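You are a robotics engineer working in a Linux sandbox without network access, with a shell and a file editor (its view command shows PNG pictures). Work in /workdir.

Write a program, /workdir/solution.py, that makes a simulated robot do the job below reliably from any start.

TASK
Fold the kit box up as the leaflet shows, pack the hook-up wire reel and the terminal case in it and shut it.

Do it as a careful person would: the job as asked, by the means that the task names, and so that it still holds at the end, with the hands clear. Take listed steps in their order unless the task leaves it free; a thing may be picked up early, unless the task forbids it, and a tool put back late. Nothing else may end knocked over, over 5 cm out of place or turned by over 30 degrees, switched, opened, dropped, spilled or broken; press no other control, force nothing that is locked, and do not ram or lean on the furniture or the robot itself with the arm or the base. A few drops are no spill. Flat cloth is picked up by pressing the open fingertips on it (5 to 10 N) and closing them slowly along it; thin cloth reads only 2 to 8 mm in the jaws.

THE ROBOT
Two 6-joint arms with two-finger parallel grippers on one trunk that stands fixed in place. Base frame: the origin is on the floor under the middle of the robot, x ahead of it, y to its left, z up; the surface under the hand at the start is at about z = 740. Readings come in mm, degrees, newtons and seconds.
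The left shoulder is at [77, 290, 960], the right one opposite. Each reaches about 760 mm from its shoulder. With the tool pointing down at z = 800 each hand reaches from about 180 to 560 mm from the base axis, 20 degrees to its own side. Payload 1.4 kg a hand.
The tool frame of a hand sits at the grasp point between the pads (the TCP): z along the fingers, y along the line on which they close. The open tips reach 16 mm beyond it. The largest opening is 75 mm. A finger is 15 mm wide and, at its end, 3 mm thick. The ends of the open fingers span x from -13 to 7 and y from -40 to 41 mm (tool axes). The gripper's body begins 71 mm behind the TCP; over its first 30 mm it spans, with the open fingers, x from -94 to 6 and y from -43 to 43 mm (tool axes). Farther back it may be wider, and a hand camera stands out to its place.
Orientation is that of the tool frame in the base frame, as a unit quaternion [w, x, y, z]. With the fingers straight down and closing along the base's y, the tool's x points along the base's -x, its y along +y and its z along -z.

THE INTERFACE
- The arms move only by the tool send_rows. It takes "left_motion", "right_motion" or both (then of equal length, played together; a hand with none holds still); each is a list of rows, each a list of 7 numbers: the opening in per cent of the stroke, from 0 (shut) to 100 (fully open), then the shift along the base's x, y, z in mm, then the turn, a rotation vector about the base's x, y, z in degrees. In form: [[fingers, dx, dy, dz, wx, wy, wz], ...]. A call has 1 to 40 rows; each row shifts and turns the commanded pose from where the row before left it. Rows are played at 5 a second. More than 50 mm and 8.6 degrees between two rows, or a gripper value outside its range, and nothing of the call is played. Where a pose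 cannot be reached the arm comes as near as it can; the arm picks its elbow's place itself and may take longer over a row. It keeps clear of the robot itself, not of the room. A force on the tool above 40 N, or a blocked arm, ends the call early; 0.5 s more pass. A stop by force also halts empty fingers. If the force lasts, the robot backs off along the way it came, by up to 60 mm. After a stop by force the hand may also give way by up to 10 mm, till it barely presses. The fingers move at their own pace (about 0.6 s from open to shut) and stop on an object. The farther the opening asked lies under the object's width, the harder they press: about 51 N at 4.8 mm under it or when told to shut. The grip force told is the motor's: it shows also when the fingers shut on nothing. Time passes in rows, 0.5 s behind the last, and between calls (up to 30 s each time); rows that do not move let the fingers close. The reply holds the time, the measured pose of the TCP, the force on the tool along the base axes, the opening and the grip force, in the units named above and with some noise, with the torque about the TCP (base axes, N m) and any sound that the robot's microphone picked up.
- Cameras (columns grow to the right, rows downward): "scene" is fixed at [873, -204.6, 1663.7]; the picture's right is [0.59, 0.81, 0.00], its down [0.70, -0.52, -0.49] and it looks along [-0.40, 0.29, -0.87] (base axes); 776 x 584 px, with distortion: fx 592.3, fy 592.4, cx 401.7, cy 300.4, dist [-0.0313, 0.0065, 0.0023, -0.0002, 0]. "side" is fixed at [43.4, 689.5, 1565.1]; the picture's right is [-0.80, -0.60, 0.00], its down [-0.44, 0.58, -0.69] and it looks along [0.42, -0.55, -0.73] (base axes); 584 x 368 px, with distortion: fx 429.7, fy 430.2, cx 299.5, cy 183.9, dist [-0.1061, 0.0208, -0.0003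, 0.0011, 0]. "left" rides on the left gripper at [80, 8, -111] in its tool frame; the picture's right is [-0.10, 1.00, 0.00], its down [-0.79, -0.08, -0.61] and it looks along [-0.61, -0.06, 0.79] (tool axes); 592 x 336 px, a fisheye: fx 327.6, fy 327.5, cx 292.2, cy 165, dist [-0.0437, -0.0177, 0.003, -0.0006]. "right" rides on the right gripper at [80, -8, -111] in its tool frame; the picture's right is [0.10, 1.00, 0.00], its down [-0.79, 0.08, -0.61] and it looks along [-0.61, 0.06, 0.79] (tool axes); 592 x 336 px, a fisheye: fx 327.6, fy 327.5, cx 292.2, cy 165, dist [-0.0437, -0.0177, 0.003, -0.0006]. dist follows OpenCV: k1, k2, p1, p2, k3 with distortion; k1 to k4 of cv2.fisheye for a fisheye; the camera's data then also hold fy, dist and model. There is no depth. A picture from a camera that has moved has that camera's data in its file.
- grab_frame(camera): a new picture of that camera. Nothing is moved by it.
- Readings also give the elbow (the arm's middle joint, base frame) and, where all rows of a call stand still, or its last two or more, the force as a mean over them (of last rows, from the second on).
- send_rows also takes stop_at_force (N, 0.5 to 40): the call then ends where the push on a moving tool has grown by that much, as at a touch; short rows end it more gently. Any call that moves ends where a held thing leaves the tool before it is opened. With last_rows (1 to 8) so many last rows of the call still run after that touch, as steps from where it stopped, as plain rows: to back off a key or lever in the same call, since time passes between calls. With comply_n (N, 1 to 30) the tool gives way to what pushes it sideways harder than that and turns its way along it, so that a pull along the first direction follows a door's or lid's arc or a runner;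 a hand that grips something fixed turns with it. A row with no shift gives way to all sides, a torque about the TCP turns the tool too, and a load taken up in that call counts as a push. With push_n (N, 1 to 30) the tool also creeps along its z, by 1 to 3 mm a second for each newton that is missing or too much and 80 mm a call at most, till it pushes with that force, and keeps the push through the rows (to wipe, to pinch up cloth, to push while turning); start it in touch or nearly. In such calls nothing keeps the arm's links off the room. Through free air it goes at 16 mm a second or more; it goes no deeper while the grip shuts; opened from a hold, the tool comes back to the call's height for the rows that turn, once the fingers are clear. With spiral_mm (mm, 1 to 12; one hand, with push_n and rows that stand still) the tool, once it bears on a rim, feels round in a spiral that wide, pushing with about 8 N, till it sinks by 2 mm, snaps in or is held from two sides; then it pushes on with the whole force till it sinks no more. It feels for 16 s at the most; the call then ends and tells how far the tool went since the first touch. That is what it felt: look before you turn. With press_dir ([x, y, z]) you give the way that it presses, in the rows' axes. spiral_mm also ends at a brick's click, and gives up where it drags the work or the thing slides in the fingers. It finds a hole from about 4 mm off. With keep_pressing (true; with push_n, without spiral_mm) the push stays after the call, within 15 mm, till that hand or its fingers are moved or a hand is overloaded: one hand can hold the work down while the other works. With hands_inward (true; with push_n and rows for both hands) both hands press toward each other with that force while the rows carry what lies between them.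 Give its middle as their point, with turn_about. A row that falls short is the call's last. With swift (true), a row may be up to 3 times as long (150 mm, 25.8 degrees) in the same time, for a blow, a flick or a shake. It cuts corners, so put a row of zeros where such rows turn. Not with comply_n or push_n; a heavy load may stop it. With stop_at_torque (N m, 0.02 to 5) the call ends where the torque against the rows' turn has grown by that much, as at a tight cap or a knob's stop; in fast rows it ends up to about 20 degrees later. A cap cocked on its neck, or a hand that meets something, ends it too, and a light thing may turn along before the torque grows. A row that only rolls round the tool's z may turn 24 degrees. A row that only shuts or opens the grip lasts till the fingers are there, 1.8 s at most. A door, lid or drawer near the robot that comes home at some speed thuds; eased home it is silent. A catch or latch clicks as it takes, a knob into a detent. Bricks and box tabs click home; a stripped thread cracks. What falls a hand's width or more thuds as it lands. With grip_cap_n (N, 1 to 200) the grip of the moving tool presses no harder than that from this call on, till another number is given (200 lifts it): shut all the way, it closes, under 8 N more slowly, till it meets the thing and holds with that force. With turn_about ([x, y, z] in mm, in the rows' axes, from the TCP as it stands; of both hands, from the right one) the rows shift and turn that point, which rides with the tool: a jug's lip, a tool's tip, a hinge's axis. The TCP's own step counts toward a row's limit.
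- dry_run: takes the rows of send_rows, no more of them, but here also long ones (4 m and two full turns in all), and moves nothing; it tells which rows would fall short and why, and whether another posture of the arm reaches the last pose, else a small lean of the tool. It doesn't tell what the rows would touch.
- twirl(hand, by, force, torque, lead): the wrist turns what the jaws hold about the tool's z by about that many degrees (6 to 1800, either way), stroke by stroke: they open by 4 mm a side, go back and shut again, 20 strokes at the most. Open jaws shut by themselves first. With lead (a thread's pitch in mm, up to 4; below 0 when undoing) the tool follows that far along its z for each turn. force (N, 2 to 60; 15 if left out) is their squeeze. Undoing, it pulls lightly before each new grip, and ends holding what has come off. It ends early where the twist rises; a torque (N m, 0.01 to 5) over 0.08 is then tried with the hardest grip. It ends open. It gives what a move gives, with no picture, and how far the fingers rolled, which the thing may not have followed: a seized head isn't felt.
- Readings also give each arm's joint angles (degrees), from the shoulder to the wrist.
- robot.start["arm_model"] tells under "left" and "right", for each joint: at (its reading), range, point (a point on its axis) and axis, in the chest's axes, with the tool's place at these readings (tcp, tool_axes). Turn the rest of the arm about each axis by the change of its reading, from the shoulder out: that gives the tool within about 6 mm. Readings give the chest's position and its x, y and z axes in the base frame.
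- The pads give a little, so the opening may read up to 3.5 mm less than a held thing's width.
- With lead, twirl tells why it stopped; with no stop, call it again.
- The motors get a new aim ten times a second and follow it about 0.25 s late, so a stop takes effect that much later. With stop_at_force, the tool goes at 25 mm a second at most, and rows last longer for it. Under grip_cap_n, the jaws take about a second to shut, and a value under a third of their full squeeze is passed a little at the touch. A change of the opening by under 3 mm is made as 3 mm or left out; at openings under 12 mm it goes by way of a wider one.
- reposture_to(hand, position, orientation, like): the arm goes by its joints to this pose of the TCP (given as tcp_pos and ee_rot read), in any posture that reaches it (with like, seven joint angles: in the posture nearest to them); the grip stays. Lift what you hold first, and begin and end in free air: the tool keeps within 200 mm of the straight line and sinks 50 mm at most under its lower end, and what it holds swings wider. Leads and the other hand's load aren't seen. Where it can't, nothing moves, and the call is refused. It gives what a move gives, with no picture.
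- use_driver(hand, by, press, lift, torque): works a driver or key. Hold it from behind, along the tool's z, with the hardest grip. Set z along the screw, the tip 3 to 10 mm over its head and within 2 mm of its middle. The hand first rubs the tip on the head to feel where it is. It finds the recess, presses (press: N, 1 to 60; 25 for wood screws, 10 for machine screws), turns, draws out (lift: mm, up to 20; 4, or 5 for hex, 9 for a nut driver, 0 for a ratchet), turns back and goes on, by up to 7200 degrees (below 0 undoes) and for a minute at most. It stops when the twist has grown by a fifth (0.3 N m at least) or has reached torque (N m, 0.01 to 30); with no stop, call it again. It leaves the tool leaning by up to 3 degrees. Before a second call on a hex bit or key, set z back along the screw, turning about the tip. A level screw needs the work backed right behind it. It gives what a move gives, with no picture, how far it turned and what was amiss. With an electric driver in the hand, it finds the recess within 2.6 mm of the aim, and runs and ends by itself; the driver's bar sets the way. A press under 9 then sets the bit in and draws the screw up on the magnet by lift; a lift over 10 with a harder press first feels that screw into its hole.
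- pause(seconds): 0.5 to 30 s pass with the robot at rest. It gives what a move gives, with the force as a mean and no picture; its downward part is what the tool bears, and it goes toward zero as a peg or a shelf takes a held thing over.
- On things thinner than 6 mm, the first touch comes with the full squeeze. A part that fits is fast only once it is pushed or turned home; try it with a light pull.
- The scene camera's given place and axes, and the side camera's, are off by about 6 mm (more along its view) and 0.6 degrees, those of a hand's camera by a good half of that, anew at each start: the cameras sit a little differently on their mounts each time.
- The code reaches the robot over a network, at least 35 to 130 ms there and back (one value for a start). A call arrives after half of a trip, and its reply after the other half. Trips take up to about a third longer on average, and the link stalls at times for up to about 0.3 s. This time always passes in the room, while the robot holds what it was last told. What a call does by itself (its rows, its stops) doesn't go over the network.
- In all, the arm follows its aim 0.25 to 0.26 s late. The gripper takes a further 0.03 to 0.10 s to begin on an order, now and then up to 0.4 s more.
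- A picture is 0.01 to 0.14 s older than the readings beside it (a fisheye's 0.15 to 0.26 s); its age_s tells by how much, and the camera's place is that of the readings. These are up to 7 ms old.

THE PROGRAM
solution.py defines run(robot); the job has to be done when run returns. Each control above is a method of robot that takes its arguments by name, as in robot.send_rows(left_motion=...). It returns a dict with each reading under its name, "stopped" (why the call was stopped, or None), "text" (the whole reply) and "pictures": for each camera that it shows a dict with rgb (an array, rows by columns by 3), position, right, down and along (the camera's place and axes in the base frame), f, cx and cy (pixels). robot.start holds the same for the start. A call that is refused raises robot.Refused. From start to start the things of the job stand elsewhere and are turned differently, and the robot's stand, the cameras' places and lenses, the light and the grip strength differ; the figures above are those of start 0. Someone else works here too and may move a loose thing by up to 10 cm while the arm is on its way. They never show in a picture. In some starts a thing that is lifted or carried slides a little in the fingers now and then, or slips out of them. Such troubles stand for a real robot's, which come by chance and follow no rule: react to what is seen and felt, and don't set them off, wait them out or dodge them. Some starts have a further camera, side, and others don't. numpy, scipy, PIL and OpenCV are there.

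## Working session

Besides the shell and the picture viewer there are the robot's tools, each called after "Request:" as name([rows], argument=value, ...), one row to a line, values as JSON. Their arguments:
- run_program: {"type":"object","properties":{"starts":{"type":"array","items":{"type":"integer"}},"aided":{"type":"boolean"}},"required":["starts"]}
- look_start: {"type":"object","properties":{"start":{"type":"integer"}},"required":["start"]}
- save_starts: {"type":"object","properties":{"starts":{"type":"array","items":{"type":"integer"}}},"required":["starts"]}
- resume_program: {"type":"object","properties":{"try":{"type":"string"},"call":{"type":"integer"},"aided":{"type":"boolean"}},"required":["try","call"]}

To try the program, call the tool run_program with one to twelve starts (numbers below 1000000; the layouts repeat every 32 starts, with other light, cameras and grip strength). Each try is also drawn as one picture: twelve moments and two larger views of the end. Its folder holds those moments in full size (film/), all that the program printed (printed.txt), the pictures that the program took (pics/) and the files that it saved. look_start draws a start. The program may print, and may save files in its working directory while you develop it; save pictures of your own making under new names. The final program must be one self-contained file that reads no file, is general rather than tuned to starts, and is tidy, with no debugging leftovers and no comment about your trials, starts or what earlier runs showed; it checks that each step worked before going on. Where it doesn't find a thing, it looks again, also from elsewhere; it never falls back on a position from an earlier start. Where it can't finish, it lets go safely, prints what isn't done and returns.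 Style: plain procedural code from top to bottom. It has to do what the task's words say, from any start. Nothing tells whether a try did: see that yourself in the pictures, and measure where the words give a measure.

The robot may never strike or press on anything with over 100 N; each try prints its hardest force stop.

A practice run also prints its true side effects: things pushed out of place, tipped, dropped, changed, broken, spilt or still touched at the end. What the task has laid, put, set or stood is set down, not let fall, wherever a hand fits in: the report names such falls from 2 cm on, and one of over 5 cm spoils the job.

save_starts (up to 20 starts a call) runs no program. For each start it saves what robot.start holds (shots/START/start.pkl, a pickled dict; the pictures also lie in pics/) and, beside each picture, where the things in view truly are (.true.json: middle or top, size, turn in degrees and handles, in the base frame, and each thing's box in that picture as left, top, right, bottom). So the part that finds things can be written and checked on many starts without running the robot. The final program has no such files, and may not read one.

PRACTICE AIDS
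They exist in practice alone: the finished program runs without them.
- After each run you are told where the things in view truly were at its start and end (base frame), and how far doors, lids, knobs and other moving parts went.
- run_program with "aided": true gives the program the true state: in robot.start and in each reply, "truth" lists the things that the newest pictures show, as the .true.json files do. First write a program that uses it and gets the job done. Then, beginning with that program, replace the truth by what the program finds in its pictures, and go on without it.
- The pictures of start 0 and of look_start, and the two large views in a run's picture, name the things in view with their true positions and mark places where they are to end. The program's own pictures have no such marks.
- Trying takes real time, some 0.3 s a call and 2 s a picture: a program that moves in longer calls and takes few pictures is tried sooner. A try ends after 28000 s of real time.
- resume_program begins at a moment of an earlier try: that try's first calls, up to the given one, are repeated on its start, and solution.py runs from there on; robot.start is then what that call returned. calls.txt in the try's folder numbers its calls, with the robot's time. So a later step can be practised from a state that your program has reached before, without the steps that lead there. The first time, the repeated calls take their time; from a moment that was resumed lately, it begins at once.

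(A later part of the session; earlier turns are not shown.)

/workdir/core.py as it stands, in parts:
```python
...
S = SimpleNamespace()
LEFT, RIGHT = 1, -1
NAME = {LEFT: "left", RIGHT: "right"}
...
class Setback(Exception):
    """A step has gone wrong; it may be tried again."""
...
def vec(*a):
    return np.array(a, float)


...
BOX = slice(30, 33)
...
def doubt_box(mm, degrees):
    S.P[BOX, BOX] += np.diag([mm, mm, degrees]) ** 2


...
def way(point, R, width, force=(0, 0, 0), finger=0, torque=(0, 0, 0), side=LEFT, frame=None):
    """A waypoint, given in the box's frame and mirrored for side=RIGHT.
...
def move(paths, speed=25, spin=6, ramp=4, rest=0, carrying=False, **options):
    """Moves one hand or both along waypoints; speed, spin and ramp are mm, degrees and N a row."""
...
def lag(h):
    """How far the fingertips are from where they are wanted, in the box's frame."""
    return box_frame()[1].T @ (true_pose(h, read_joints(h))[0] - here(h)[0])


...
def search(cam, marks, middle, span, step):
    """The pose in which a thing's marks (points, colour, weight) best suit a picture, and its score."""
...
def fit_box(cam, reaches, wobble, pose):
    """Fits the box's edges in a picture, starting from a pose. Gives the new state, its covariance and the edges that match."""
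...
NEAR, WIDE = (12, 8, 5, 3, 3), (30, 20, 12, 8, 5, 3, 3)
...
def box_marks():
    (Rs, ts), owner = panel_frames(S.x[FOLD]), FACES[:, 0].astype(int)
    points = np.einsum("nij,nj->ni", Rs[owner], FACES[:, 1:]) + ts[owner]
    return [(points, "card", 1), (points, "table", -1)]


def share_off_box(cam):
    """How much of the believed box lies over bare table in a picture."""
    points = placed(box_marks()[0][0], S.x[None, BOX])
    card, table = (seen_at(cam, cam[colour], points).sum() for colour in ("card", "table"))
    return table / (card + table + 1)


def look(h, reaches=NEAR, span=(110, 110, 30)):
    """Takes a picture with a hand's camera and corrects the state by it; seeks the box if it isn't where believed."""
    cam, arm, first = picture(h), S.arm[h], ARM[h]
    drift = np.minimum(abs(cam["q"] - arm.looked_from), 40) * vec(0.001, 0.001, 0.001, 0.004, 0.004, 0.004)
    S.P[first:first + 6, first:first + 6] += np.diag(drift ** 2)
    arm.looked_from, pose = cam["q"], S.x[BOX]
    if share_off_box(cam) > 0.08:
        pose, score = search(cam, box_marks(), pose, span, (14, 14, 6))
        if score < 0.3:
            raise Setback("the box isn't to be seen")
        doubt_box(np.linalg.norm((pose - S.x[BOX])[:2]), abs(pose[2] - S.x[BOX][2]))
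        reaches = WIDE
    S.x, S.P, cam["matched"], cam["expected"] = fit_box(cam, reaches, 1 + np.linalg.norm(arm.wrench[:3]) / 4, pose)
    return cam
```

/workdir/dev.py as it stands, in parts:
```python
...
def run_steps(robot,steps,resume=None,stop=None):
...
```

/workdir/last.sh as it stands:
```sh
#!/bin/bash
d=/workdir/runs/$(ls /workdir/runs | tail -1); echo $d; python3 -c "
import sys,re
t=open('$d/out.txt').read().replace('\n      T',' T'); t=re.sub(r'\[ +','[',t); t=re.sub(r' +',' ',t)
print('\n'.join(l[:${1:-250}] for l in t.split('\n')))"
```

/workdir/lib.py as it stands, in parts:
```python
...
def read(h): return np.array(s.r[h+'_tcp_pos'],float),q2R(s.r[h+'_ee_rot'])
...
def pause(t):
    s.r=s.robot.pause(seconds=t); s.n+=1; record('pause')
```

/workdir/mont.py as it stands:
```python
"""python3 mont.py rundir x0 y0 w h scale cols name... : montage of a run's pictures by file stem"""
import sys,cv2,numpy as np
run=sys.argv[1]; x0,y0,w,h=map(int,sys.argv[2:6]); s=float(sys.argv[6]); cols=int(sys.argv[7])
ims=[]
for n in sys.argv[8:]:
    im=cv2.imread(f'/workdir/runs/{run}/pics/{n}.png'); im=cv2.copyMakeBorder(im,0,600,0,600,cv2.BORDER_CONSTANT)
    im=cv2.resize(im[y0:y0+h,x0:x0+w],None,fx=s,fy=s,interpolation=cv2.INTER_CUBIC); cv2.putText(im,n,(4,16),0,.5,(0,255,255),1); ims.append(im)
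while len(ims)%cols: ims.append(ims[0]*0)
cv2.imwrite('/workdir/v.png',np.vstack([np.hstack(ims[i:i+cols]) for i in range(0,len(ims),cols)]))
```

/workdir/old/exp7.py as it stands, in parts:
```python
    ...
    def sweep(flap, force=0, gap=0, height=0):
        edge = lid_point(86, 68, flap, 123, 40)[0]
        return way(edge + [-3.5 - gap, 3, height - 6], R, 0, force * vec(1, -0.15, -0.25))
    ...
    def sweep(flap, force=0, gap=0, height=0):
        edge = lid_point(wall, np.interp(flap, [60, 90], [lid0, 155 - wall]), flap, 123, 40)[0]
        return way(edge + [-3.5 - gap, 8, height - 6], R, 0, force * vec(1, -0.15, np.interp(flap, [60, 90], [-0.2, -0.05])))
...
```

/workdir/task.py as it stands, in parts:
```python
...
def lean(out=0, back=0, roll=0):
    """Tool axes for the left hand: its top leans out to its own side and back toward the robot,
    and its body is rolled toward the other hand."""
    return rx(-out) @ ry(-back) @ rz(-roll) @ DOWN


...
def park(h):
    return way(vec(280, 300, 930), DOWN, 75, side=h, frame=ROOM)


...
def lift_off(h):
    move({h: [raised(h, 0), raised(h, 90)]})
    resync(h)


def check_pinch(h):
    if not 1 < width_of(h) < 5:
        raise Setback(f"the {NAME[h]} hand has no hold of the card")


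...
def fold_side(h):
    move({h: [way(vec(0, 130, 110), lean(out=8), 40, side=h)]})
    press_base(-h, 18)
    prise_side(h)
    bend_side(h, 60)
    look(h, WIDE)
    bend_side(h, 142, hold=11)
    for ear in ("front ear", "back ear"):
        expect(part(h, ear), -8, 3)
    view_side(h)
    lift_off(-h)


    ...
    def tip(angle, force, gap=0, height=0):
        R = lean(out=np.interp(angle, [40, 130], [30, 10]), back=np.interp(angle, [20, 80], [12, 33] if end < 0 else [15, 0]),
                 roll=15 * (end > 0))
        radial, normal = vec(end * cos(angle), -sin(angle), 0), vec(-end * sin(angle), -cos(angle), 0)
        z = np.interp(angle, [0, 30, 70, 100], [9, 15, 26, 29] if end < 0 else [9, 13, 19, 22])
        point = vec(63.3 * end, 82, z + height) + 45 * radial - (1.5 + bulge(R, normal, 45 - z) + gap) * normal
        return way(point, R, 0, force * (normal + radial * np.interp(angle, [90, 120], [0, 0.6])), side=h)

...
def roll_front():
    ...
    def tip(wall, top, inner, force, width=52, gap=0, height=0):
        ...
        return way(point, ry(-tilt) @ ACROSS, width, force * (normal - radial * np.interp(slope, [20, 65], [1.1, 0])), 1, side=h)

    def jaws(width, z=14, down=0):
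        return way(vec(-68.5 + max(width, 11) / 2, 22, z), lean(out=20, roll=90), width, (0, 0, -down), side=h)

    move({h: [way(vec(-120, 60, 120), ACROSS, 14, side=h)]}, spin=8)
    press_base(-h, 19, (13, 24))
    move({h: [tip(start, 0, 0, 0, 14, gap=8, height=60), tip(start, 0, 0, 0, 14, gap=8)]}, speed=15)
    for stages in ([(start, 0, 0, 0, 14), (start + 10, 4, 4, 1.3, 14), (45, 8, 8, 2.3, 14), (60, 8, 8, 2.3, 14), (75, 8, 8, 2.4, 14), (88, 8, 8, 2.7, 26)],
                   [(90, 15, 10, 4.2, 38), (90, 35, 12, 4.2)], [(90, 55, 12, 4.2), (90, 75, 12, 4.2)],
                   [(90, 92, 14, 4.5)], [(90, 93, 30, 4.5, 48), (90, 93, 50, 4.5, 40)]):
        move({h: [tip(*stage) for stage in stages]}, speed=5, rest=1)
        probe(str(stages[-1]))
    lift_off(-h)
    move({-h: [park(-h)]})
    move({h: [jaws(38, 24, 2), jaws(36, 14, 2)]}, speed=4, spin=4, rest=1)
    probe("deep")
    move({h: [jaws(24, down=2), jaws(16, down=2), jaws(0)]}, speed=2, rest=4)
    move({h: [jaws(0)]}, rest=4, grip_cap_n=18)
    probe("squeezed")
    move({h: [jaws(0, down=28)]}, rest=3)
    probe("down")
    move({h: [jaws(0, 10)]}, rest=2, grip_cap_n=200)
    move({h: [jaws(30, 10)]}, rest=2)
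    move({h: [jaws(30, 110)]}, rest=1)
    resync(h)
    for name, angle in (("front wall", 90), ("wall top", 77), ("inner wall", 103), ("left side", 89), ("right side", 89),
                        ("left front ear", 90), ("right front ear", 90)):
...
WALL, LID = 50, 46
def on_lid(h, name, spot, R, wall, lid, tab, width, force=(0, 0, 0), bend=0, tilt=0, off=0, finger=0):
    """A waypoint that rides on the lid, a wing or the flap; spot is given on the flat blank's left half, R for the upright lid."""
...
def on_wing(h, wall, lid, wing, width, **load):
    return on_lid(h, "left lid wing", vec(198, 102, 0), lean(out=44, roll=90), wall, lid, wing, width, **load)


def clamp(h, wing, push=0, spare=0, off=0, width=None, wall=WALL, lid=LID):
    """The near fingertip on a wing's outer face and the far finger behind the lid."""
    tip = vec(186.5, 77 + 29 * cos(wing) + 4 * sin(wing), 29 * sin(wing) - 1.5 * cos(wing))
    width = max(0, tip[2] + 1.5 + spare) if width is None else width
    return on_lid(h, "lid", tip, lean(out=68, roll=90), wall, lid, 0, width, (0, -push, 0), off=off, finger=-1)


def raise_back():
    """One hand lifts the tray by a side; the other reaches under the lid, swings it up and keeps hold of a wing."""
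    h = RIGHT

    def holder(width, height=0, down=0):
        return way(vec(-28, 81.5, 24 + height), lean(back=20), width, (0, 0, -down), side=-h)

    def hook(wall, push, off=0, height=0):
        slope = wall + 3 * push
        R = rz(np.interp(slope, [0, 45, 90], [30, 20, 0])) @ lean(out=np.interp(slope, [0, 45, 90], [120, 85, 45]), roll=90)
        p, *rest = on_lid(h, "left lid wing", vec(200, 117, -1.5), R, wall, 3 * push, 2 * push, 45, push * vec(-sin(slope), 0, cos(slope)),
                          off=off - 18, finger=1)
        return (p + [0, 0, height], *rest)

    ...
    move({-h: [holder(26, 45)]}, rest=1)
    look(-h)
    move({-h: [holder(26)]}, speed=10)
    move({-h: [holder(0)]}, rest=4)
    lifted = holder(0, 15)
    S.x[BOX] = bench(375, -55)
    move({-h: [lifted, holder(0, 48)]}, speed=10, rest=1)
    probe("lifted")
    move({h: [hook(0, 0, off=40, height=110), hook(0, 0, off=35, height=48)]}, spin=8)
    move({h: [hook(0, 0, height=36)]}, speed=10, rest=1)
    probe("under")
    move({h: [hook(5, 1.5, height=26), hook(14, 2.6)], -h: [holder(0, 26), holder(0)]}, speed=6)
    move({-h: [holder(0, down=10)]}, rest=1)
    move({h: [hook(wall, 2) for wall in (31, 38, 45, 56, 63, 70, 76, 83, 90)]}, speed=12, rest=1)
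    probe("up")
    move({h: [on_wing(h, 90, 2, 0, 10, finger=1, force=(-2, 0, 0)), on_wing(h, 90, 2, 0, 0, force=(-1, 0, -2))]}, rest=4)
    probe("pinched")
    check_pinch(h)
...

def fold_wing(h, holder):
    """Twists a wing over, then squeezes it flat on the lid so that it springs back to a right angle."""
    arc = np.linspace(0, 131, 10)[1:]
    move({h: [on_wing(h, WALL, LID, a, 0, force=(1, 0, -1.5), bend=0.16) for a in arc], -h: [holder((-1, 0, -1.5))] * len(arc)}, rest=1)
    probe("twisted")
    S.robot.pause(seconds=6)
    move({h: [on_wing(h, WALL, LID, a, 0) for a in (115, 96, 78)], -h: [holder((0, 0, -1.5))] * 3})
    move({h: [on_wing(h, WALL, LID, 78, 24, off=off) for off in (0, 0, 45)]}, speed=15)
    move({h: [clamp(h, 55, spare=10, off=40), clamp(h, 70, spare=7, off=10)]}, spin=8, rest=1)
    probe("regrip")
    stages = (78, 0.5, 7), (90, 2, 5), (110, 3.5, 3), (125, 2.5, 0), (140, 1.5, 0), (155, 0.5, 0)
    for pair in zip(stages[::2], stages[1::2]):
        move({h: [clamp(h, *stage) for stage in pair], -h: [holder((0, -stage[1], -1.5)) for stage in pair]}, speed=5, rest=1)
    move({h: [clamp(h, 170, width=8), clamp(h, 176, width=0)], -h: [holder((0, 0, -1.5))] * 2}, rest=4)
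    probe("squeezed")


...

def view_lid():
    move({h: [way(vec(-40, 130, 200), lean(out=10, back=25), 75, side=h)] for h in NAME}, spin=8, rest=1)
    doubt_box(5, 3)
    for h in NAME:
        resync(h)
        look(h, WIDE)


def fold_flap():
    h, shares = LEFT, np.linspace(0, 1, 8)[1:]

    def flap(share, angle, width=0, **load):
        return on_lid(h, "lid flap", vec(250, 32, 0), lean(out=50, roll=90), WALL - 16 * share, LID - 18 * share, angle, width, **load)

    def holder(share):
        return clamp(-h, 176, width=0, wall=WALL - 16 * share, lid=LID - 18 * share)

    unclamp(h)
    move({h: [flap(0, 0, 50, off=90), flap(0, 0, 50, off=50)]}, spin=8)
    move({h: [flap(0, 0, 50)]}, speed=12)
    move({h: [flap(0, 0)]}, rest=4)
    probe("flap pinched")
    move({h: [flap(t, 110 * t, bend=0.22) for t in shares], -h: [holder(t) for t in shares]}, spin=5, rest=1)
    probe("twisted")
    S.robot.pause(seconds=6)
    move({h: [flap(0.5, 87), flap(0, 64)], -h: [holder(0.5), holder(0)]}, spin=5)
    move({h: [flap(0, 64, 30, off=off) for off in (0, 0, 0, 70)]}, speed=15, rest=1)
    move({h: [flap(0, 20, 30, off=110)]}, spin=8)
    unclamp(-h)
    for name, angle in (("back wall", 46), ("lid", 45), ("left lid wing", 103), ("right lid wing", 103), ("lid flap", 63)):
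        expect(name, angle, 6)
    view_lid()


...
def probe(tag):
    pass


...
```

View /workdir/v.png

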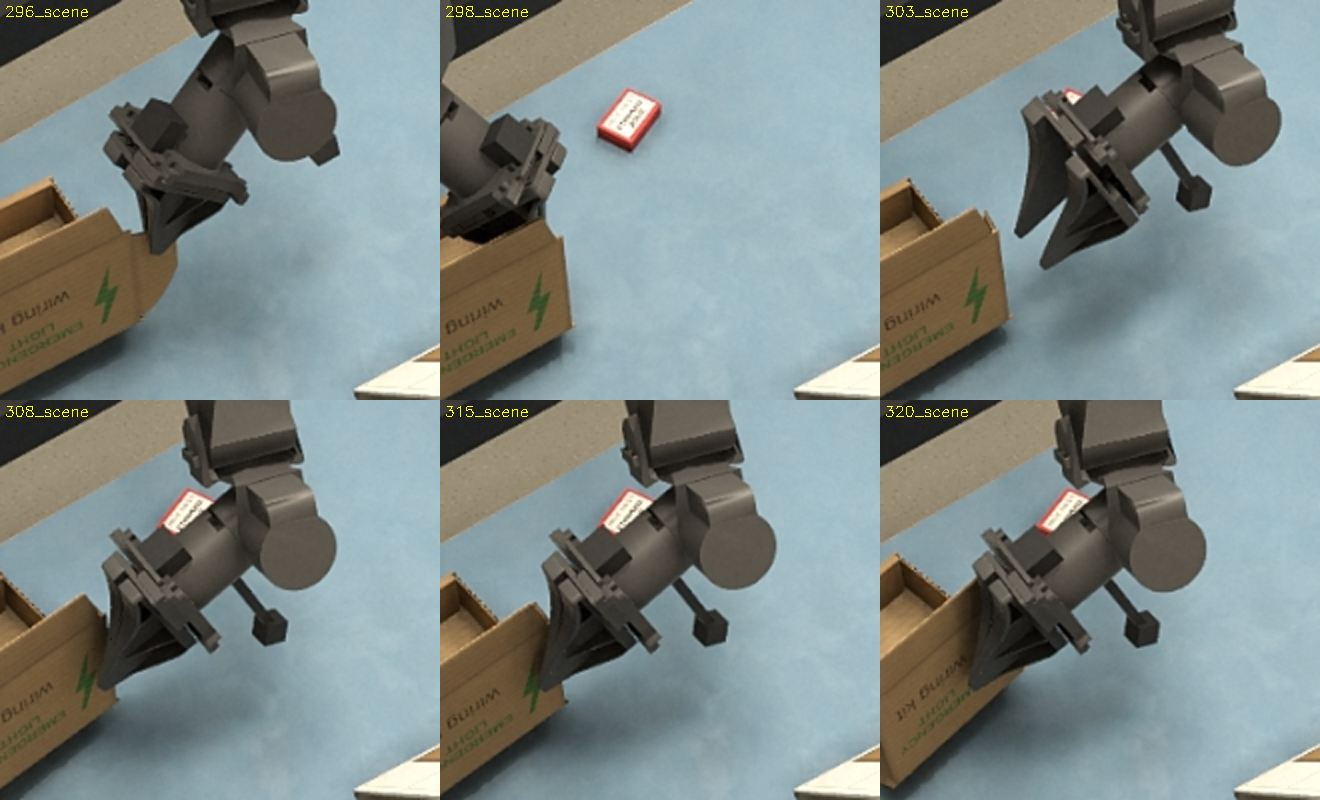

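```bash
cd /workdir
python3 - <<'E'
s=open('core.py').read()
a=s.index("    arm.looked_from, pose = cam")
s=s[:a]+'''    arm.looked_from, wobble = cam["q"], 1 + np.linalg.norm(arm.wrench[:3]) / 4
    fit = fit_box(cam, reaches, wobble, S.x[BOX])
    if share_off_box(cam) > 0.08 or len(fit[2]) < 0.22 * len(fit[3]):
        pose, sure = search(cam, box_marks(), S.x[BOX], span, (14, 14, 6))[0], S.P.copy()
        doubt_box(np.linalg.norm((pose - S.x[BOX])[:2]), abs(pose[2] - S.x[BOX][2]))
        fit = max(fit, *(fit_box(cam, WIDE, wobble, start) for start in (pose, S.x[BOX])), key=lambda found: len(found[2]))
        S.P = sure
    if len(fit[2]) < 0.12 * len(fit[3]) + 5:
        raise Setback("the box doesn't look as it should")
    S.x, S.P, cam["matched"], cam["expected"] = fit
    return cam
'''
open('core.py','w').write(s)

s=open('task.py').read()
a=s.index("def clamp(h"); b=s.index("def raise_back")
s=s[:a]+'''def clamp(h, v=48, depth=1.5, spare=0, force=(0, 0, 0), wall=WALL, lid=LID):
    """The jaws over the lid's side edge: one fingertip by depth in front of the lid, the other by spare behind it."""
    width = depth + 1.5 + spare if depth > 2 else 0
    return on_lid(h, "lid", vec(186.5, v, depth * (depth > 2)), lean(out=68, roll=90), wall, lid, 0, width, force, finger=-1)


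'''+s[b:]
a=s.index("def fold_wing(h"); b=s.index("def view_lid")
s=s[:a]+'''def twist_wing(h):
    """Twists the pinched wing over as far as the fingers allow, while the other hand holds the lid."""
    arc = np.linspace(0, 131, 10)[1:]
    move({h: [on_wing(h, WALL, LID, a, 0, force=(1, 0, -1.5), bend=0.16) for a in arc], -h: [clamp(-h, force=(-1, 0, -1.5))] * len(arc)}, rest=1)
    probe("twisted")
    S.robot.pause(seconds=6)
    move({h: [on_wing(h, WALL, LID, a, 0) for a in (115, 96, 78)], -h: [clamp(-h, force=(0, 0, -1.5))] * 3})
    move({h: [on_wing(h, WALL, LID, 78, 24, off=off) for off in (0, 0, 45)]}, speed=15)


def squeeze_wing(h):
    """Sweeps the wing into the jaws and squeezes it flat on the lid, so that it will spring back to a right angle."""
    move({h: [clamp(h, 130, 30, 12), clamp(h, 100, 31, 12)]}, spin=8, rest=1)
    probe("regrip")
    for stages in ([(87, 31, 12, 0.5), (78, 31, 10, 2.5)], [(66, 30, 4, 4), (54, 29, 0, 4)], [(42, 27, 0, 3)]):
        move({h: [clamp(h, v, depth, spare, (0, -push, 0)) for v, depth, spare, push in stages],
              -h: [clamp(-h, force=(0, -stage[3], -1.5)) for stage in stages]}, speed=5, rest=1)
        probe(str(stages[-1]))
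    move({h: [clamp(h, 44, 16, 0, (0, -1, 0)), clamp(h, 46, 7), clamp(h)], -h: [clamp(-h, force=(0, -push, -1.5)) for push in (1, 0, 0)]}, speed=5, rest=4)
    probe("squeezed")


def fold_wings():
    h = LEFT
    move({h: [way(vec(40, 190, 190), lean(out=38, roll=90), 50), on_wing(h, 88, 2, 0, 50, off=55)]}, spin=8)
    move({h: [on_wing(h, 88, 2, 0, 50)]}, speed=12)
    move({h: [on_wing(h, 88, 2, 0, 0)]}, rest=4)
    probe("both")
    check_pinch(h)
    move({h: [on_wing(h, wall, lid, 0, 0, force=(0.3, 0, -3.5), tilt=0.1) for wall, lid in ((80, 15), (70, 35), (64, 55), (58, 76))] for h in NAME},
         speed=10, spin=5, rest=1)
    probe("creased")
    S.robot.pause(seconds=6)
    move({h: [on_wing(h, WALL, lid, 0, 0) for lid in (60, LID)] for h in NAME}, speed=10, spin=5, rest=1)
    move({RIGHT: [on_wing(RIGHT, WALL, LID, 0, 30)] * 3 + [clamp(RIGHT, 48, 15, 13.5)]}, speed=12, rest=1)
    move({RIGHT: [clamp(RIGHT)]}, rest=4)
    probe("rest")
    check_pinch(RIGHT)
    twist_wing(LEFT)
    squeeze_wing(LEFT)
    move({RIGHT: [clamp(RIGHT, 48, 15, 13.5)] * 3 + [on_wing(RIGHT, WALL, LID, 0, 30)]}, speed=12, rest=1)
    move({RIGHT: [on_wing(RIGHT, WALL, LID, 0, 0)]}, rest=4)
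    check_pinch(RIGHT)
    twist_wing(RIGHT)
    squeeze_wing(RIGHT)


def unclamp(h):
    move({h: [clamp(h, 48, 12, 3), clamp(h, 54, 28, 5), clamp(h, 70, 32, 12), clamp(h, 90, 32, 12), clamp(h, 135, 32, 12)]}, speed=10, rest=1)


'''+s[b:]
s=s.replace("return clamp(-h, 176, width=0, wall=WALL - 16 * share, lid=LID - 18 * share)","return clamp(-h, wall=WALL - 16 * share, lid=LID - 18 * share)")
s=s.replace('''    probe("flap pinched")
''','''    probe("flap pinched")
    check_pinch(h)
''')
open('task.py','w').write(s)
E
cat study.py
```

```text
"""offline: nominal pipeline at a bench -> reach, gaps, hand clouds"""
import sys,pickle,traceback
import core,task,clear,shots
from core import *
np.set_printoptions(precision=0,suppress=True,linewidth=200)
class Fake:
    start=pickle.load(open('/workdir/shots/0/start.pkl','rb'))
    def send_rows(s,**kw): return s.start
    pause=reposture_to=send_rows
rows0=core.rows_to; G=SimpleNamespace(lines=False)
def where(): return ([0]+[f.lineno for f in traceback.extract_stack() if f.filename.endswith("task.py")])[-1]
def rows(h,*a):
    try: r=rows0(h,*a)
    except Setback:
        G.bad.add((G.step,NAME[h][0],where())); return np.zeros(7)
    q,miss=inverse(h,*S.arm[h].sent,S.arm[h].q); G.cm[h]=q
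    if miss>2: G.bad.add((G.step,NAME[h][0],'cmd',where()))
    G.log.append((G.step+(f":{where()}" if G.lines else ""),h,dict(G.cm),{k:(S.arm[k].q.copy(),S.arm[k].width) for k in NAME},np.r_[S.x[30:]])); return r
rj0=core.read_joints; core.rows_to=rows; core.read_joints=lambda h: S.arm[h].q if hasattr(S.arm[h],"q") else rj0(h)
task.look=task.picture=lambda *a,**k: None; task.find_fingertips=lambda c: True; task.check_held=lambda *a: None
task.seek_item=lambda name,*a: S.item[name]
def simulate(n,first='survey',last=None):
    T=shots.load(n); set_up(Fake()); b=T['kit box']; S.x[BOX]=*b['centre'][:2],b['yaw']+90
    P=grid((450,760,10),(-380,220,10),(TABLE,TABLE,1)); L=(P-[*STANDS[n][:2],TABLE])@rz(STANDS[n][2]); S.clutter=P[(L[:,0]>0)&(L[:,1]>0)]
    task.find_items=task.map_clutter=None
    S.item={k:vec(*T[k]['centre'][:2],(T[k]['yaw']+90)*(k==task.CASE)) for k in (task.REEL,task.CASE)}
    G.bad=set(); G.log=[]; G.cm={h:S.arm[h].q for h in NAME}; G.step='park'
    move({h:[task.park(h)] for h in NAME}); G.log=[]
    names=[f.__name__ for f in task.STEPS]
    for f in task.STEPS[names.index(first):names.index(last)+1 if last else None]:
        G.step=f.__name__
        if G.step not in('find_items','map_clutter'): f()
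        if G.step=='clear_items': G.aside=list(S.item.values())
    return G
def report(G,every=6):
    out={}
    for step,h,cm,tr,x in G.log[::every]:
        C={k:clear.cloud(k,cm[k],tr[k][1]) for k in NAME}; c=C[h]
        d=np.hypot(np.maximum(c[:,0]-150,0),np.maximum(c[:,2]-850,0))-c[:,3]+20*(c[:,4]>=2)
        m=np.minimum(cm[h]-S.arm[h].range[:,0],S.arm[h].range[:,1]-cm[h])
        P=joint_frames(h,cm[h])[2]; ext=np.linalg.norm(P[3]-P[1])
        new=[clear.gap(C[1],C[-1])[0],round(d.min()),(round(m.min()),NAME[h][0],int(m.argmin())+1),(-round(ext),NAME[h][0])]
        out[step]=[min(a,b) for a,b in zip(out.get(step,new),new)]
    return out
STANDS=pickle.load(open('stands.pkl','rb')); STANDS.update({5:vec(650,265,3),14:vec(755,190,16),24:vec(615,230,16),27:vec(650,150,8),28:vec(500,170,10)})
def stand_gap(P,st):
    L=(P[:,:3]-[*st[:2],TABLE])@rz(st[2]); d,s,z=L.T
    face=-d*cos(30.7)+z*sin(30.7); back=(d-175)*0.995+z*0.1
    return np.hypot(np.maximum(-s,0),np.hypot(np.maximum(np.maximum(face,back),0),np.maximum(z-252,0)))+np.minimum(0,np.maximum(np.maximum(face,back),np.maximum(-s,z-252)))-P[:,3]
def clouds(G,every=5,hand=LEFT):
    out={}
    for step,h,cm,tr,x in G.log[::every]:
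        c=clear.cloud(hand,*tr[hand])[::3,:4]; Rs,ts=panel_frames(x[3:])
        B=np.vstack([np.c_[p[3],np.zeros(len(p[3]))]@Rs[k].T+ts[k] for k,p in enumerate(PANELS.values())])@rz(x[2]).T+[*x[:2],TABLE]
        out.setdefault(step,[]).append(np.r_[c,np.c_[B,np.zeros(len(B))]])
    return {k:np.vstack(v) for k,v in out.items()}
if __name__=='__main__':
    for n in eval(sys.argv[1]):
        G=simulate(n,last=sys.argv[2] if len(sys.argv)>2 else None); o=[]
        R=report(G,7); C=clouds(G); CR=clouds(G,5,RIGHT)
        for k,P in C.items():
            g,pl,lim,ext=R.get(k,(99,99,(99,),(0,))); st=stand_gap(P,STANDS[n]).min()
            bad=[f'gap{g}']*(g<38 and k!='tuck_flap')+[f'plat{pl}']*(pl<45)+[f'lim{lim}']*(lim[0]<12)+[f'ext{ext}']*(ext[0]<-495)+[f'stand{st:.0f}']*int(st<15)
            if k not in('survey','clear_items','pack_reel','pack_case','lower_lid','tuck_flap','finish') and G.aside:
                Q=np.r_[P,CR[k]]
                d=min((np.hypot(np.maximum(np.linalg.norm(Q[:,:2]-p[:2],axis=1)-33,0),np.maximum(Q[:,2]-758,0))-Q[:,3]).min() for p in G.aside)
                bad+=[f'item{d:.0f}']*int(d<15)
            if bad: o.append(k+':'+','.join(bad))
        print(n,task.bench(345)[1],task.bench(440)[1],sorted(G.bad),*o,flush=True)
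```

```bash
cd /workdir && sed -i 's/task.check_held=lambda \*a: None/task.check_held=task.check_pinch=lambda *a: None/' study.py && timeout 500 python3 study.py "[0,18]"
```

```text
0 -15.0 -15.0 [] fold_flap:lim(9, 'l', 4) lower_lid:ext(-500, 'r')
18 -70.0 -70.0 [] survey:ext(-496, 'l') back_ears:stand3 raise_back:stand14
```

```bash
cd /workdir && cat > solution.py <<'E'
import sys; sys.path.insert(0,'/workdir')
from dev import *
import task
hook(task)
def run(robot):
    run_steps(robot,task.STEPS,resume=('051_start18','tip_tray'),stop='fold_flap')
E
```

```text
(no output)
```

Request:
resume_program(try="051_start18", call=207, aided=true)

```text
start 18: the program ran to its end; ended at 490 s after 51 calls; force stops 0; side effects: kb left side is still touched; picture: runs/055_start18/film.png
truly, at the start (base frame, mm): kit box middle [414.0, -38.0, 741.0], turned -103.0 degrees; hook-up wire reel middle [304.0, -292.0, 749.0], turned -126.0 degrees; kit box inside top [416.0, -38.0, 743.0], turned -103.0 degrees; terminal case middle [326.0, 179.0, 749.0], turned -86.0 degrees; kit box right side middle [391.0, -141.0, 741.0], turned to -0.0 degrees (shut 90.0, open 0.0); kit box right front ear middle [301.0, -121.0, 741.0], turned to -0.0 degrees (shut 90.0, open 0.0); yellow plug middle [377.0, 584.0, 746.0], turned -90.0 degrees; kit box right back ear middle [479.0, -161.0, 741.0], turned to 0.0 degrees (shut 90.0, open 0.0); yellow plug middle [377.0, 632.0, 746.0], turned -90.0 degrees; yellow patch lead middle [270.0, 608.0, 742.0]; kit box front wall middle [325.0, -18.0, 741.0], turned to -0.0 degrees (shut 90.0, open 0.0); kit box wall top middle [299.0, -12.0, 741.0], turned to -0.0 degrees (shut 90.0, open 0.0); kit box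 inner wall middle [272.0, -6.0, 741.0], turned to 0.0 degrees (shut 90.0, open 0.0); kit box back wall middle [502.0, -58.0, 741.0], turned to -0.0 degrees (shut 90.0, open 0.0); black plug middle [307.0, 696.0, 746.0], turned -90.0 degrees; kit box right lid wing middle [568.0, -170.0, 741.0], turned to 0.0 degrees (shut 90.0, open 0.0)
truly, at the end (base frame, mm): kit box middle [367.0, -50.0, 742.0], turned -90.0 degrees; hook-up wire reel middle [289.0, -319.0, 749.0], turned -133.0 degrees; kit box inside top [369.0, -50.0, 743.0], turned -90.0 degrees; terminal case middle [326.0, 179.0, 749.0], turned -86.0 degrees; kit box left side middle [367.0, 31.0, 766.0], turned to 90.6 degrees (shut 90.0, open 0.0); kit box left front ear middle [304.0, 2.0, 765.0], turned to 89.6 degrees (shut 90.0, open 0.0); kit box inner wall middle [308.0, -50.0, 765.0], turned to 86.1 degrees (shut 90.0, open 0.0); kit box wall top middle [304.0, -50.0, 789.0], turned to 93.1 degrees (shut 90.0, open 0.0); kit box front wall middle [300.0, -50.0, 766.0], turned to 89.4 degrees (shut 90.0, open 0.0); kit box left back ear middle [433.0, 5.0, 765.0], turned to 83.6 degrees (shut 90.0, open 0.0); kit box right side middle [368.0, -132.0, 766.0], turned to 89.6 degrees (shut 90.0, open 0.0); kit box right back ear middle [433.0, -105.0, 766.0], turned to 84.9 degrees (shut 90.0, open 0.0); kit box back wall middle [458.0, -50.0, 742.0], turned to 0.0 degrees (shut 90.0, open 0.0); kit box right lid wing middle [547.0, -144.0, 742.0], turned to 0.1 degrees (shut 90.0, open 0.0); kit box left lid wing middle [546.0, 45.0, 742.0], turned to 0.1 degrees (shut 90.0, open 0.0); kit box lid middle [544.0, -49.0, 742.0], turned to 0.0 degrees (shut 90.0, open 0.0)
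truly, parts that move: kit box right side turns from 90 (shut) to 0 (open) degrees: -0 at the start, -0 to 89.9 on the way, 89.6 at the end; kit box right front ear turns from 90 (shut) to 0 (open) degrees: -0 at the start, -0 to 106.7 on the way, 89.6 at the end; kit box right back ear turns from 90 (shut) to 0 (open) degrees: 0 at the start, 0 to 85.7 on the way, 84.9 at the end; kit box front wall turns from 90 (shut) to 0 (open) degrees: -0 at the start, -0 to 92.5 on the way, 89.4 at the end; kit box wall top turns from 90 (shut) to 0 (open) degrees: -0 at the start, -0 to 96.4 on the way, 93.1 at the end; kit box inner wall turns from 90 (shut) to 0 (open) degrees: 0 at the start, 0 to 103 on the way, 86.1 at the end; kit box back wall turns from 90 (shut) to 0 (open) degrees: -0 at the start, -5.3 to 0.3 on the way, 0 at the end; kit box right lid wing turns from 90 (shut) to 0 (open) degrees: 0 at the start, 0 to 0.3 on the way, 0.1 at the end
```

```bash
cd /workdir; ./last.sh 230
```

```text
/workdir/runs/055_start18
[212] (88, 8, 8, 2.7, 26) l: tip[-79. 22.8 77. ] lag[-2.1 0.8 -4.3] F[-2. 1.5 -0.9] w25.9 T fw=90.6 iw=5.3 lbe=84.4 lfe=90.7 ls=82.8 rbe=85.7 rfe=90.8 rs=81.9 wt=7.1 box=(443.0, -74.0, 741.0, -1.0, 0)
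[214] (90, 35, 12, 4.2) l: tip[-71.2 22.5 66.4] lag[-1.9 0.5 -3.8] F[-3.8 1.4 4.2] w52.2 T fw=92.5 iw=12.8 lfe=108.4 rfe=106.7 wt=35.4
[216] (90, 75, 12, 4.2) l: tip[-63.7 21.7 54.5] lag[-7. -0.3 5.5] F[-4.3 1.8 10. ] w52.2 T iw=19.1 lfe=106.8 rfe=105.9 wt=58.7
[218] (90, 92, 14, 4.5) l: tip[-61.7 22.7 52.9] lag[-5.6 0.7 14. ] F[-4.9 3.7 15.5] w52.2 T iw=35.1 rs=82.9 wt=53.1
[220] (90, 93, 50, 4.5, 40) l: tip[-57.5 21.4 52.4] lag[2.9 -0.6 25.9] F[-2. 4.8 14.9] w40.0 T fw=91.3 iw=41.3 lfe=103.7 ls=85.1 rfe=102.8 rs=84.9 wt=55.9
[224] !! ['stopped in row 7 (left hand): the held thing left the tool; the commanded pose is now the measured one']
[225] !! ['stopped in row 4 (left hand): the held thing left the tool; the commanded pose is now the measured one']
[226] !! ['stopped in row 4 (left hand): the held thing left the tool; the commanded pose is now the measured one']
[227] deep l: tip[-54.1 25.3 8.5] lag[-3.6 3.3 -5.5] F[-0.1 -0.8 -0.6] w36.0 T fw=88.3 iw=51.6 lfe=89.5 ls=89.9 rfe=89.5 rs=89.9 wt=95.7 box=(441.0, -77.0, 742.0, -2.0, 0)
[230] squeezed l: tip[-64.3 26. 9.4] lag[-1.3 4. -4.6] F[0.6 -0.2 -0.8] w9.0 T fw=89.7 iw=102.9 lbe=83.6 ls=89.2 rbe=84.9 rs=89.2 wt=77.5 box=(443.0, -77.0, 743.0, -2.0, 1)
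[232] !! ['heard: click, click']
[232] down T iw=100.3 wt=80.2 box=(442.0, -75.0, 742.0, -2.0, 0)
[238] look l 110/159 off0.00 box [453.9 -76.2 -1.7] err [10.9 -1.2 0.3] ls=89~1/89.2 rs=88~1/89.2 lfe=90~3/89.6 rfe=90~3/89.6 lbe=83~0/83.6 rbe=84~0/84.9 fw=90~3/89.5 wt=77~3/80.2 iw=103~3/98.8
== checkpoint roll_front call 238 t=453.8 cpu=2
[240] pressed T iw=86.7 wt=92.5 box=(443.0, -75.0, 741.0, -2.0, 0)
== checkpoint click_front call 242 t=460.9 cpu=2
[245] look l 125/266 off0.00 box [451.6 -73.6 -1.4] err [9.6 1.4 0.6] ls=89~1/89.6 rs=88~1/89.6 lfe=87~1/89.6 rfe=87~1/89.6 lbe=82~0/83.6 rbe=83~0/84.9 fw=90~1/89.4 wt=90~1/93.1 iw=90~1/86.1
[248] lifted l: tip[-29.6 83.5 69.6] lag[-1.6 2. -2.4] F[1.6 -1.1 -0.5] w2.2 T bw=-0.8 ls=89.9 box=(363.0, -51.0, 786.0, -1.0, 1)
[251] under l: tip[-30.3 88.9 69.6] lag[-2.3 7.4 -2.4] F[1.3 0.5 -1.7] w2.2 r: tip[211.9 -89.4 45.4] lag[2.9 2.9 -2.3] F[-3.7 -1. 1.6] w43.9 T bw=-5.3 l=-3.0 box=(365.0, -43.0, 783.0, 1.0, 3)
[255] up l: tip[-27.3 82.4 24.2] lag[0.7 0.9 0.2] F[0.2 0.7 14.7] w2.2 r: tip[22.8 -97.7 112.2] lag[-13.5 5.1 -7.2] F[2.1 -1.7 -0.7] w43.9 T bw=0.0 box=(367.0, -50.0, 742.0, 0.0, 0)
[257] pinched l: tip[-27.3 82.4 24.2] lag[0.7 0.9 0.2] F[-0.3 1.9 14.7] w2.2 r: tip[52.7 -98.8 121.9] lag[-11. 3.2 -11. ] F[-0.3 0. -0.3] w0.0 T 
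FAILED Setback('the right hand has no hold of the card') ['raise_back:568', 'check_pinch:37']
```

```bash
cd /workdir && ls runs/055_start18/pics | grep -v json | tr '\n' ' '; python3 - <<'E'
import json,glob
f=sorted(glob.glob('/workdir/runs/055_start18/pics/*scene.json'))[1]; print(open(f).read()[:400])
E
```

```text
246_right.png 252_scene.png 254_scene.png 256_scene.png 258_scene.png 260_scene.png 267_scene.png 270_scene.png 272_scene.png 277_left.png 280_scene.png 284_left.png 288_scene.png 291_scene.png 295_scene.png 297_scene.png {"position": [-446.3, -558.0, 1628.9], "right": [0.5519, -0.8339, 0.0], "down": [-0.5116, -0.3386, -0.7897], "along": [0.6585, 0.4358, -0.6135], "f": 774.2, "cx": 401.7, "cy": 300.4, "fy": 774.3, "dist": [-0.0313, 0.0065, 0.0023, -0.0002, 0], "model": "radial", "age_s": 0.113}
```

```bash
cd /workdir && python3 mont.py 055_start18 330 220 180 160 2.4 3 252_scene 254_scene 256_scene 258_scene 260_scene 267_scene
```

```text
(no output)
```

View /workdir/v.png

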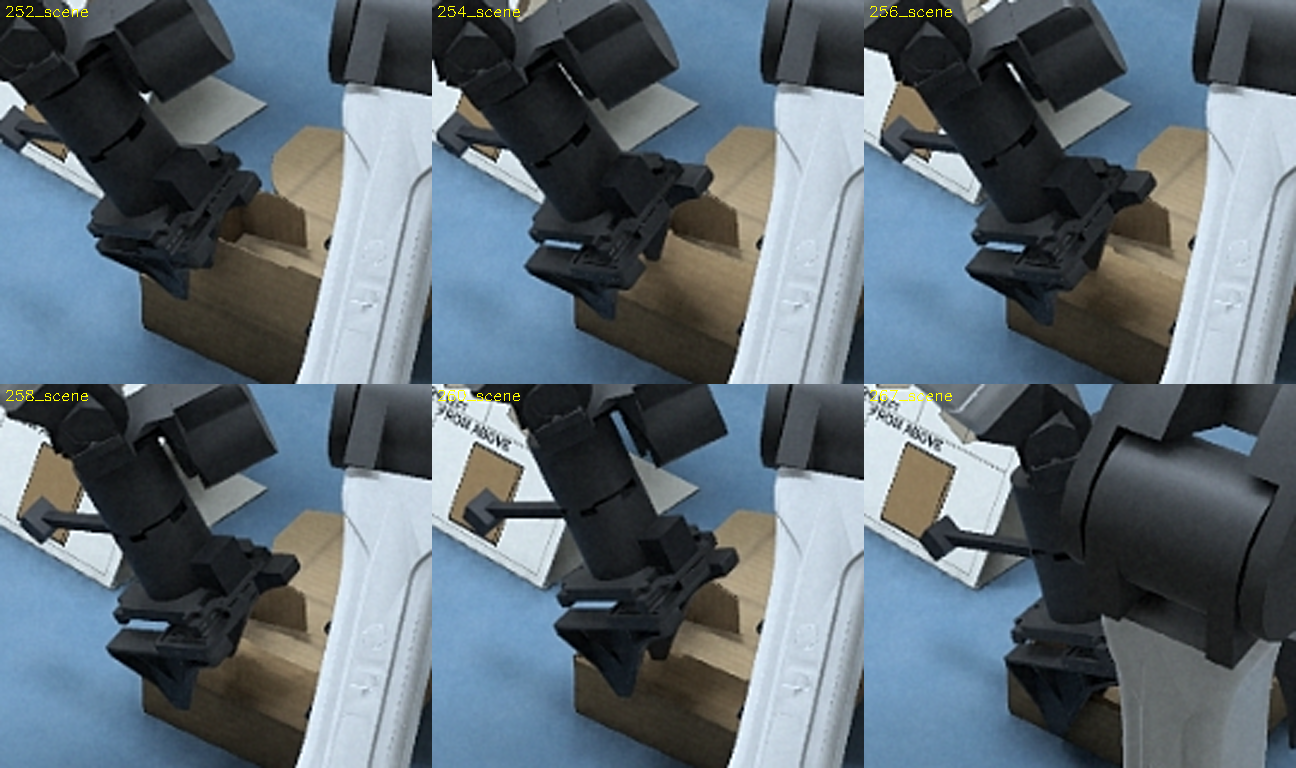

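```bash
cd /workdir && python3 - <<'E'
s=open('task.py').read()
old=s[s.index("    for stages in ([(start, 0, 0, 0, 14)"):s.index("    lift_off(-h)\n    move({-h: [park(-h)]})")]
new='''    for stages in ([(start, 0, 0, 0, 14), (start + 10, 4, 4, 1.3, 14), (45, 8, 8, 2.3, 14), (60, 8, 8, 2.3, 14), (75, 8, 8, 2.4, 14), (88, 8, 8, 2.7, 26)],
                   [(90, 15, 10, 4.2, 38), (90, 35, 12, 4.2)], [(90, 52, 15, 4.2, 52, 3), (90, 68, 19, 4.2, 52, 3)]):
        move({h: [tip(*stage) for stage in stages]}, speed=5, rest=1)
        probe(str(stages[-1]))
    for back in (0, 9, -4, 14, 0):
        move({h: [tip(90, 88, 18, 5, gap=back)]}, speed=4, rest=1)
        probe(f"back {back}")
        if lag(h)[2] < 6:
            break
    move({h: [tip(90, 93, 30, 4.5, 48), tip(90, 93, 50, 4.5, 40)]}, speed=5, rest=1)
    probe("down")
'''
s=s.replace(old,new)
s=s.replace('''hook(0, 0, off=35, height=48)]}, spin=8)
    move({h: [hook(0, 0, height=36)]}, speed=10, rest=1)''','''hook(0, 0, off=40, height=40)]}, spin=8)
    move({h: [hook(0, 0, off=35, height=18), hook(0, 0, off=10, height=26), hook(0, 0, height=36)]}, speed=10, rest=1)''')
open('task.py','w').write(s)
E
```

```text
(no output)
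```

Request:
resume_program(try="051_start18", call=207, aided=true)

```text
start 18: the program ran to its end; ended at 561 s after 89 calls; force stops 0; side effects: kb lid is still touched; kb left dust is still touched; picture: runs/056_start18/film.png
truly, at the start (base frame, mm): kit box middle [414.0, -38.0, 741.0], turned -103.0 degrees; hook-up wire reel middle [304.0, -292.0, 749.0], turned -126.0 degrees; kit box inside top [416.0, -38.0, 743.0], turned -103.0 degrees; terminal case middle [326.0, 179.0, 749.0], turned -86.0 degrees; kit box right side middle [391.0, -141.0, 741.0], turned to -0.0 degrees (shut 90.0, open 0.0); kit box right front ear middle [301.0, -121.0, 741.0], turned to -0.0 degrees (shut 90.0, open 0.0); yellow plug middle [377.0, 584.0, 746.0], turned -90.0 degrees; kit box right back ear middle [479.0, -161.0, 741.0], turned to 0.0 degrees (shut 90.0, open 0.0); yellow plug middle [377.0, 632.0, 746.0], turned -90.0 degrees; yellow patch lead middle [270.0, 608.0, 742.0]; kit box front wall middle [325.0, -18.0, 741.0], turned to -0.0 degrees (shut 90.0, open 0.0); kit box wall top middle [299.0, -12.0, 741.0], turned to -0.0 degrees (shut 90.0, open 0.0); kit box inner wall middle [272.0, -6.0, 741.0], turned to 0.0 degrees (shut 90.0, open 0.0); kit box back wall middle [502.0, -58.0, 741.0], turned to -0.0 degrees (shut 90.0, open 0.0); black plug middle [307.0, 696.0, 746.0], turned -90.0 degrees; kit box right lid wing middle [568.0, -170.0, 741.0], turned to 0.0 degrees (shut 90.0, open 0.0)
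truly, at the end (base frame, mm): kit box middle [365.0, -33.0, 745.0], turned -96.0 degrees; hook-up wire reel middle [289.0, -319.0, 749.0], turned -133.0 degrees; kit box inside top [366.0, -33.0, 747.0], turned -96.0 degrees; terminal case middle [326.0, 179.0, 749.0], turned -86.0 degrees; kit box left lid wing middle [458.0, 16.0, 849.0], turned to 172.0 degrees (shut 90.0, open 0.0); kit box lid middle [455.0, -43.0, 846.0], turned to 46.3 degrees (shut 90.0, open 0.0); kit box right lid wing middle [445.0, -138.0, 849.0], turned to -0.7 degrees (shut 90.0, open 0.0); kit box lid flap middle [447.0, -43.0, 927.0], turned to -1.4 degrees (shut 90.0, open 0.0); kit box left back ear middle [433.0, 14.0, 772.0], turned to 87.3 degrees (shut 90.0, open 0.0); kit box back wall middle [446.0, -42.0, 767.0], turned to 47.1 degrees (shut 90.0, open 0.0); kit box right back ear middle [422.0, -94.0, 772.0], turned to 86.3 degrees (shut 90.0, open 0.0); kit box left side middle [372.0, 48.0, 770.0], turned to 90.5 degrees (shut 90.0, open 0.0); kit box right side middle [355.0, -114.0, 769.0], turned to 89.5 degrees (shut 90.0, open 0.0); kit box wall top middle [299.0, -27.0, 790.0], turned to 91.7 degrees (shut 90.0, open 0.0); kit box left front ear middle [306.0, 25.0, 766.0], turned to 89.6 degrees (shut 90.0, open 0.0); kit box inner wall middle [304.0, -27.0, 767.0], turned to 87.4 degrees (shut 90.0, open 0.0)
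truly, parts that move: kit box right side turns from 90 (shut) to 0 (open) degrees: -0 at the start, -0 to 90 on the way, 89.5 at the end; kit box right front ear turns from 90 (shut) to 0 (open) degrees: -0 at the start, -0 to 106 on the way, 89.6 at the end; kit box right back ear turns from 90 (shut) to 0 (open) degrees: 0 at the start, 0 to 90 on the way, 86.3 at the end; kit box front wall turns from 90 (shut) to 0 (open) degrees: -0 at the start, -0 to 92.4 on the way, 89.4 at the end; kit box wall top turns from 90 (shut) to 0 (open) degrees: -0 at the start, -0 to 96.6 on the way, 91.7 at the end; kit box inner wall turns from 90 (shut) to 0 (open) degrees: 0 at the start, 0 to 110.9 on the way, 87.4 at the end; kit box back wall turns from 90 (shut) to 0 (open) degrees: -0 at the start, -0.8 to 90.5 on the way, 47.1 at the end; kit box right lid wing turns from 90 (shut) to 0 (open) degrees: 0 at the start, -4.6 to 4.2 on the way, -0.7 at the end
```

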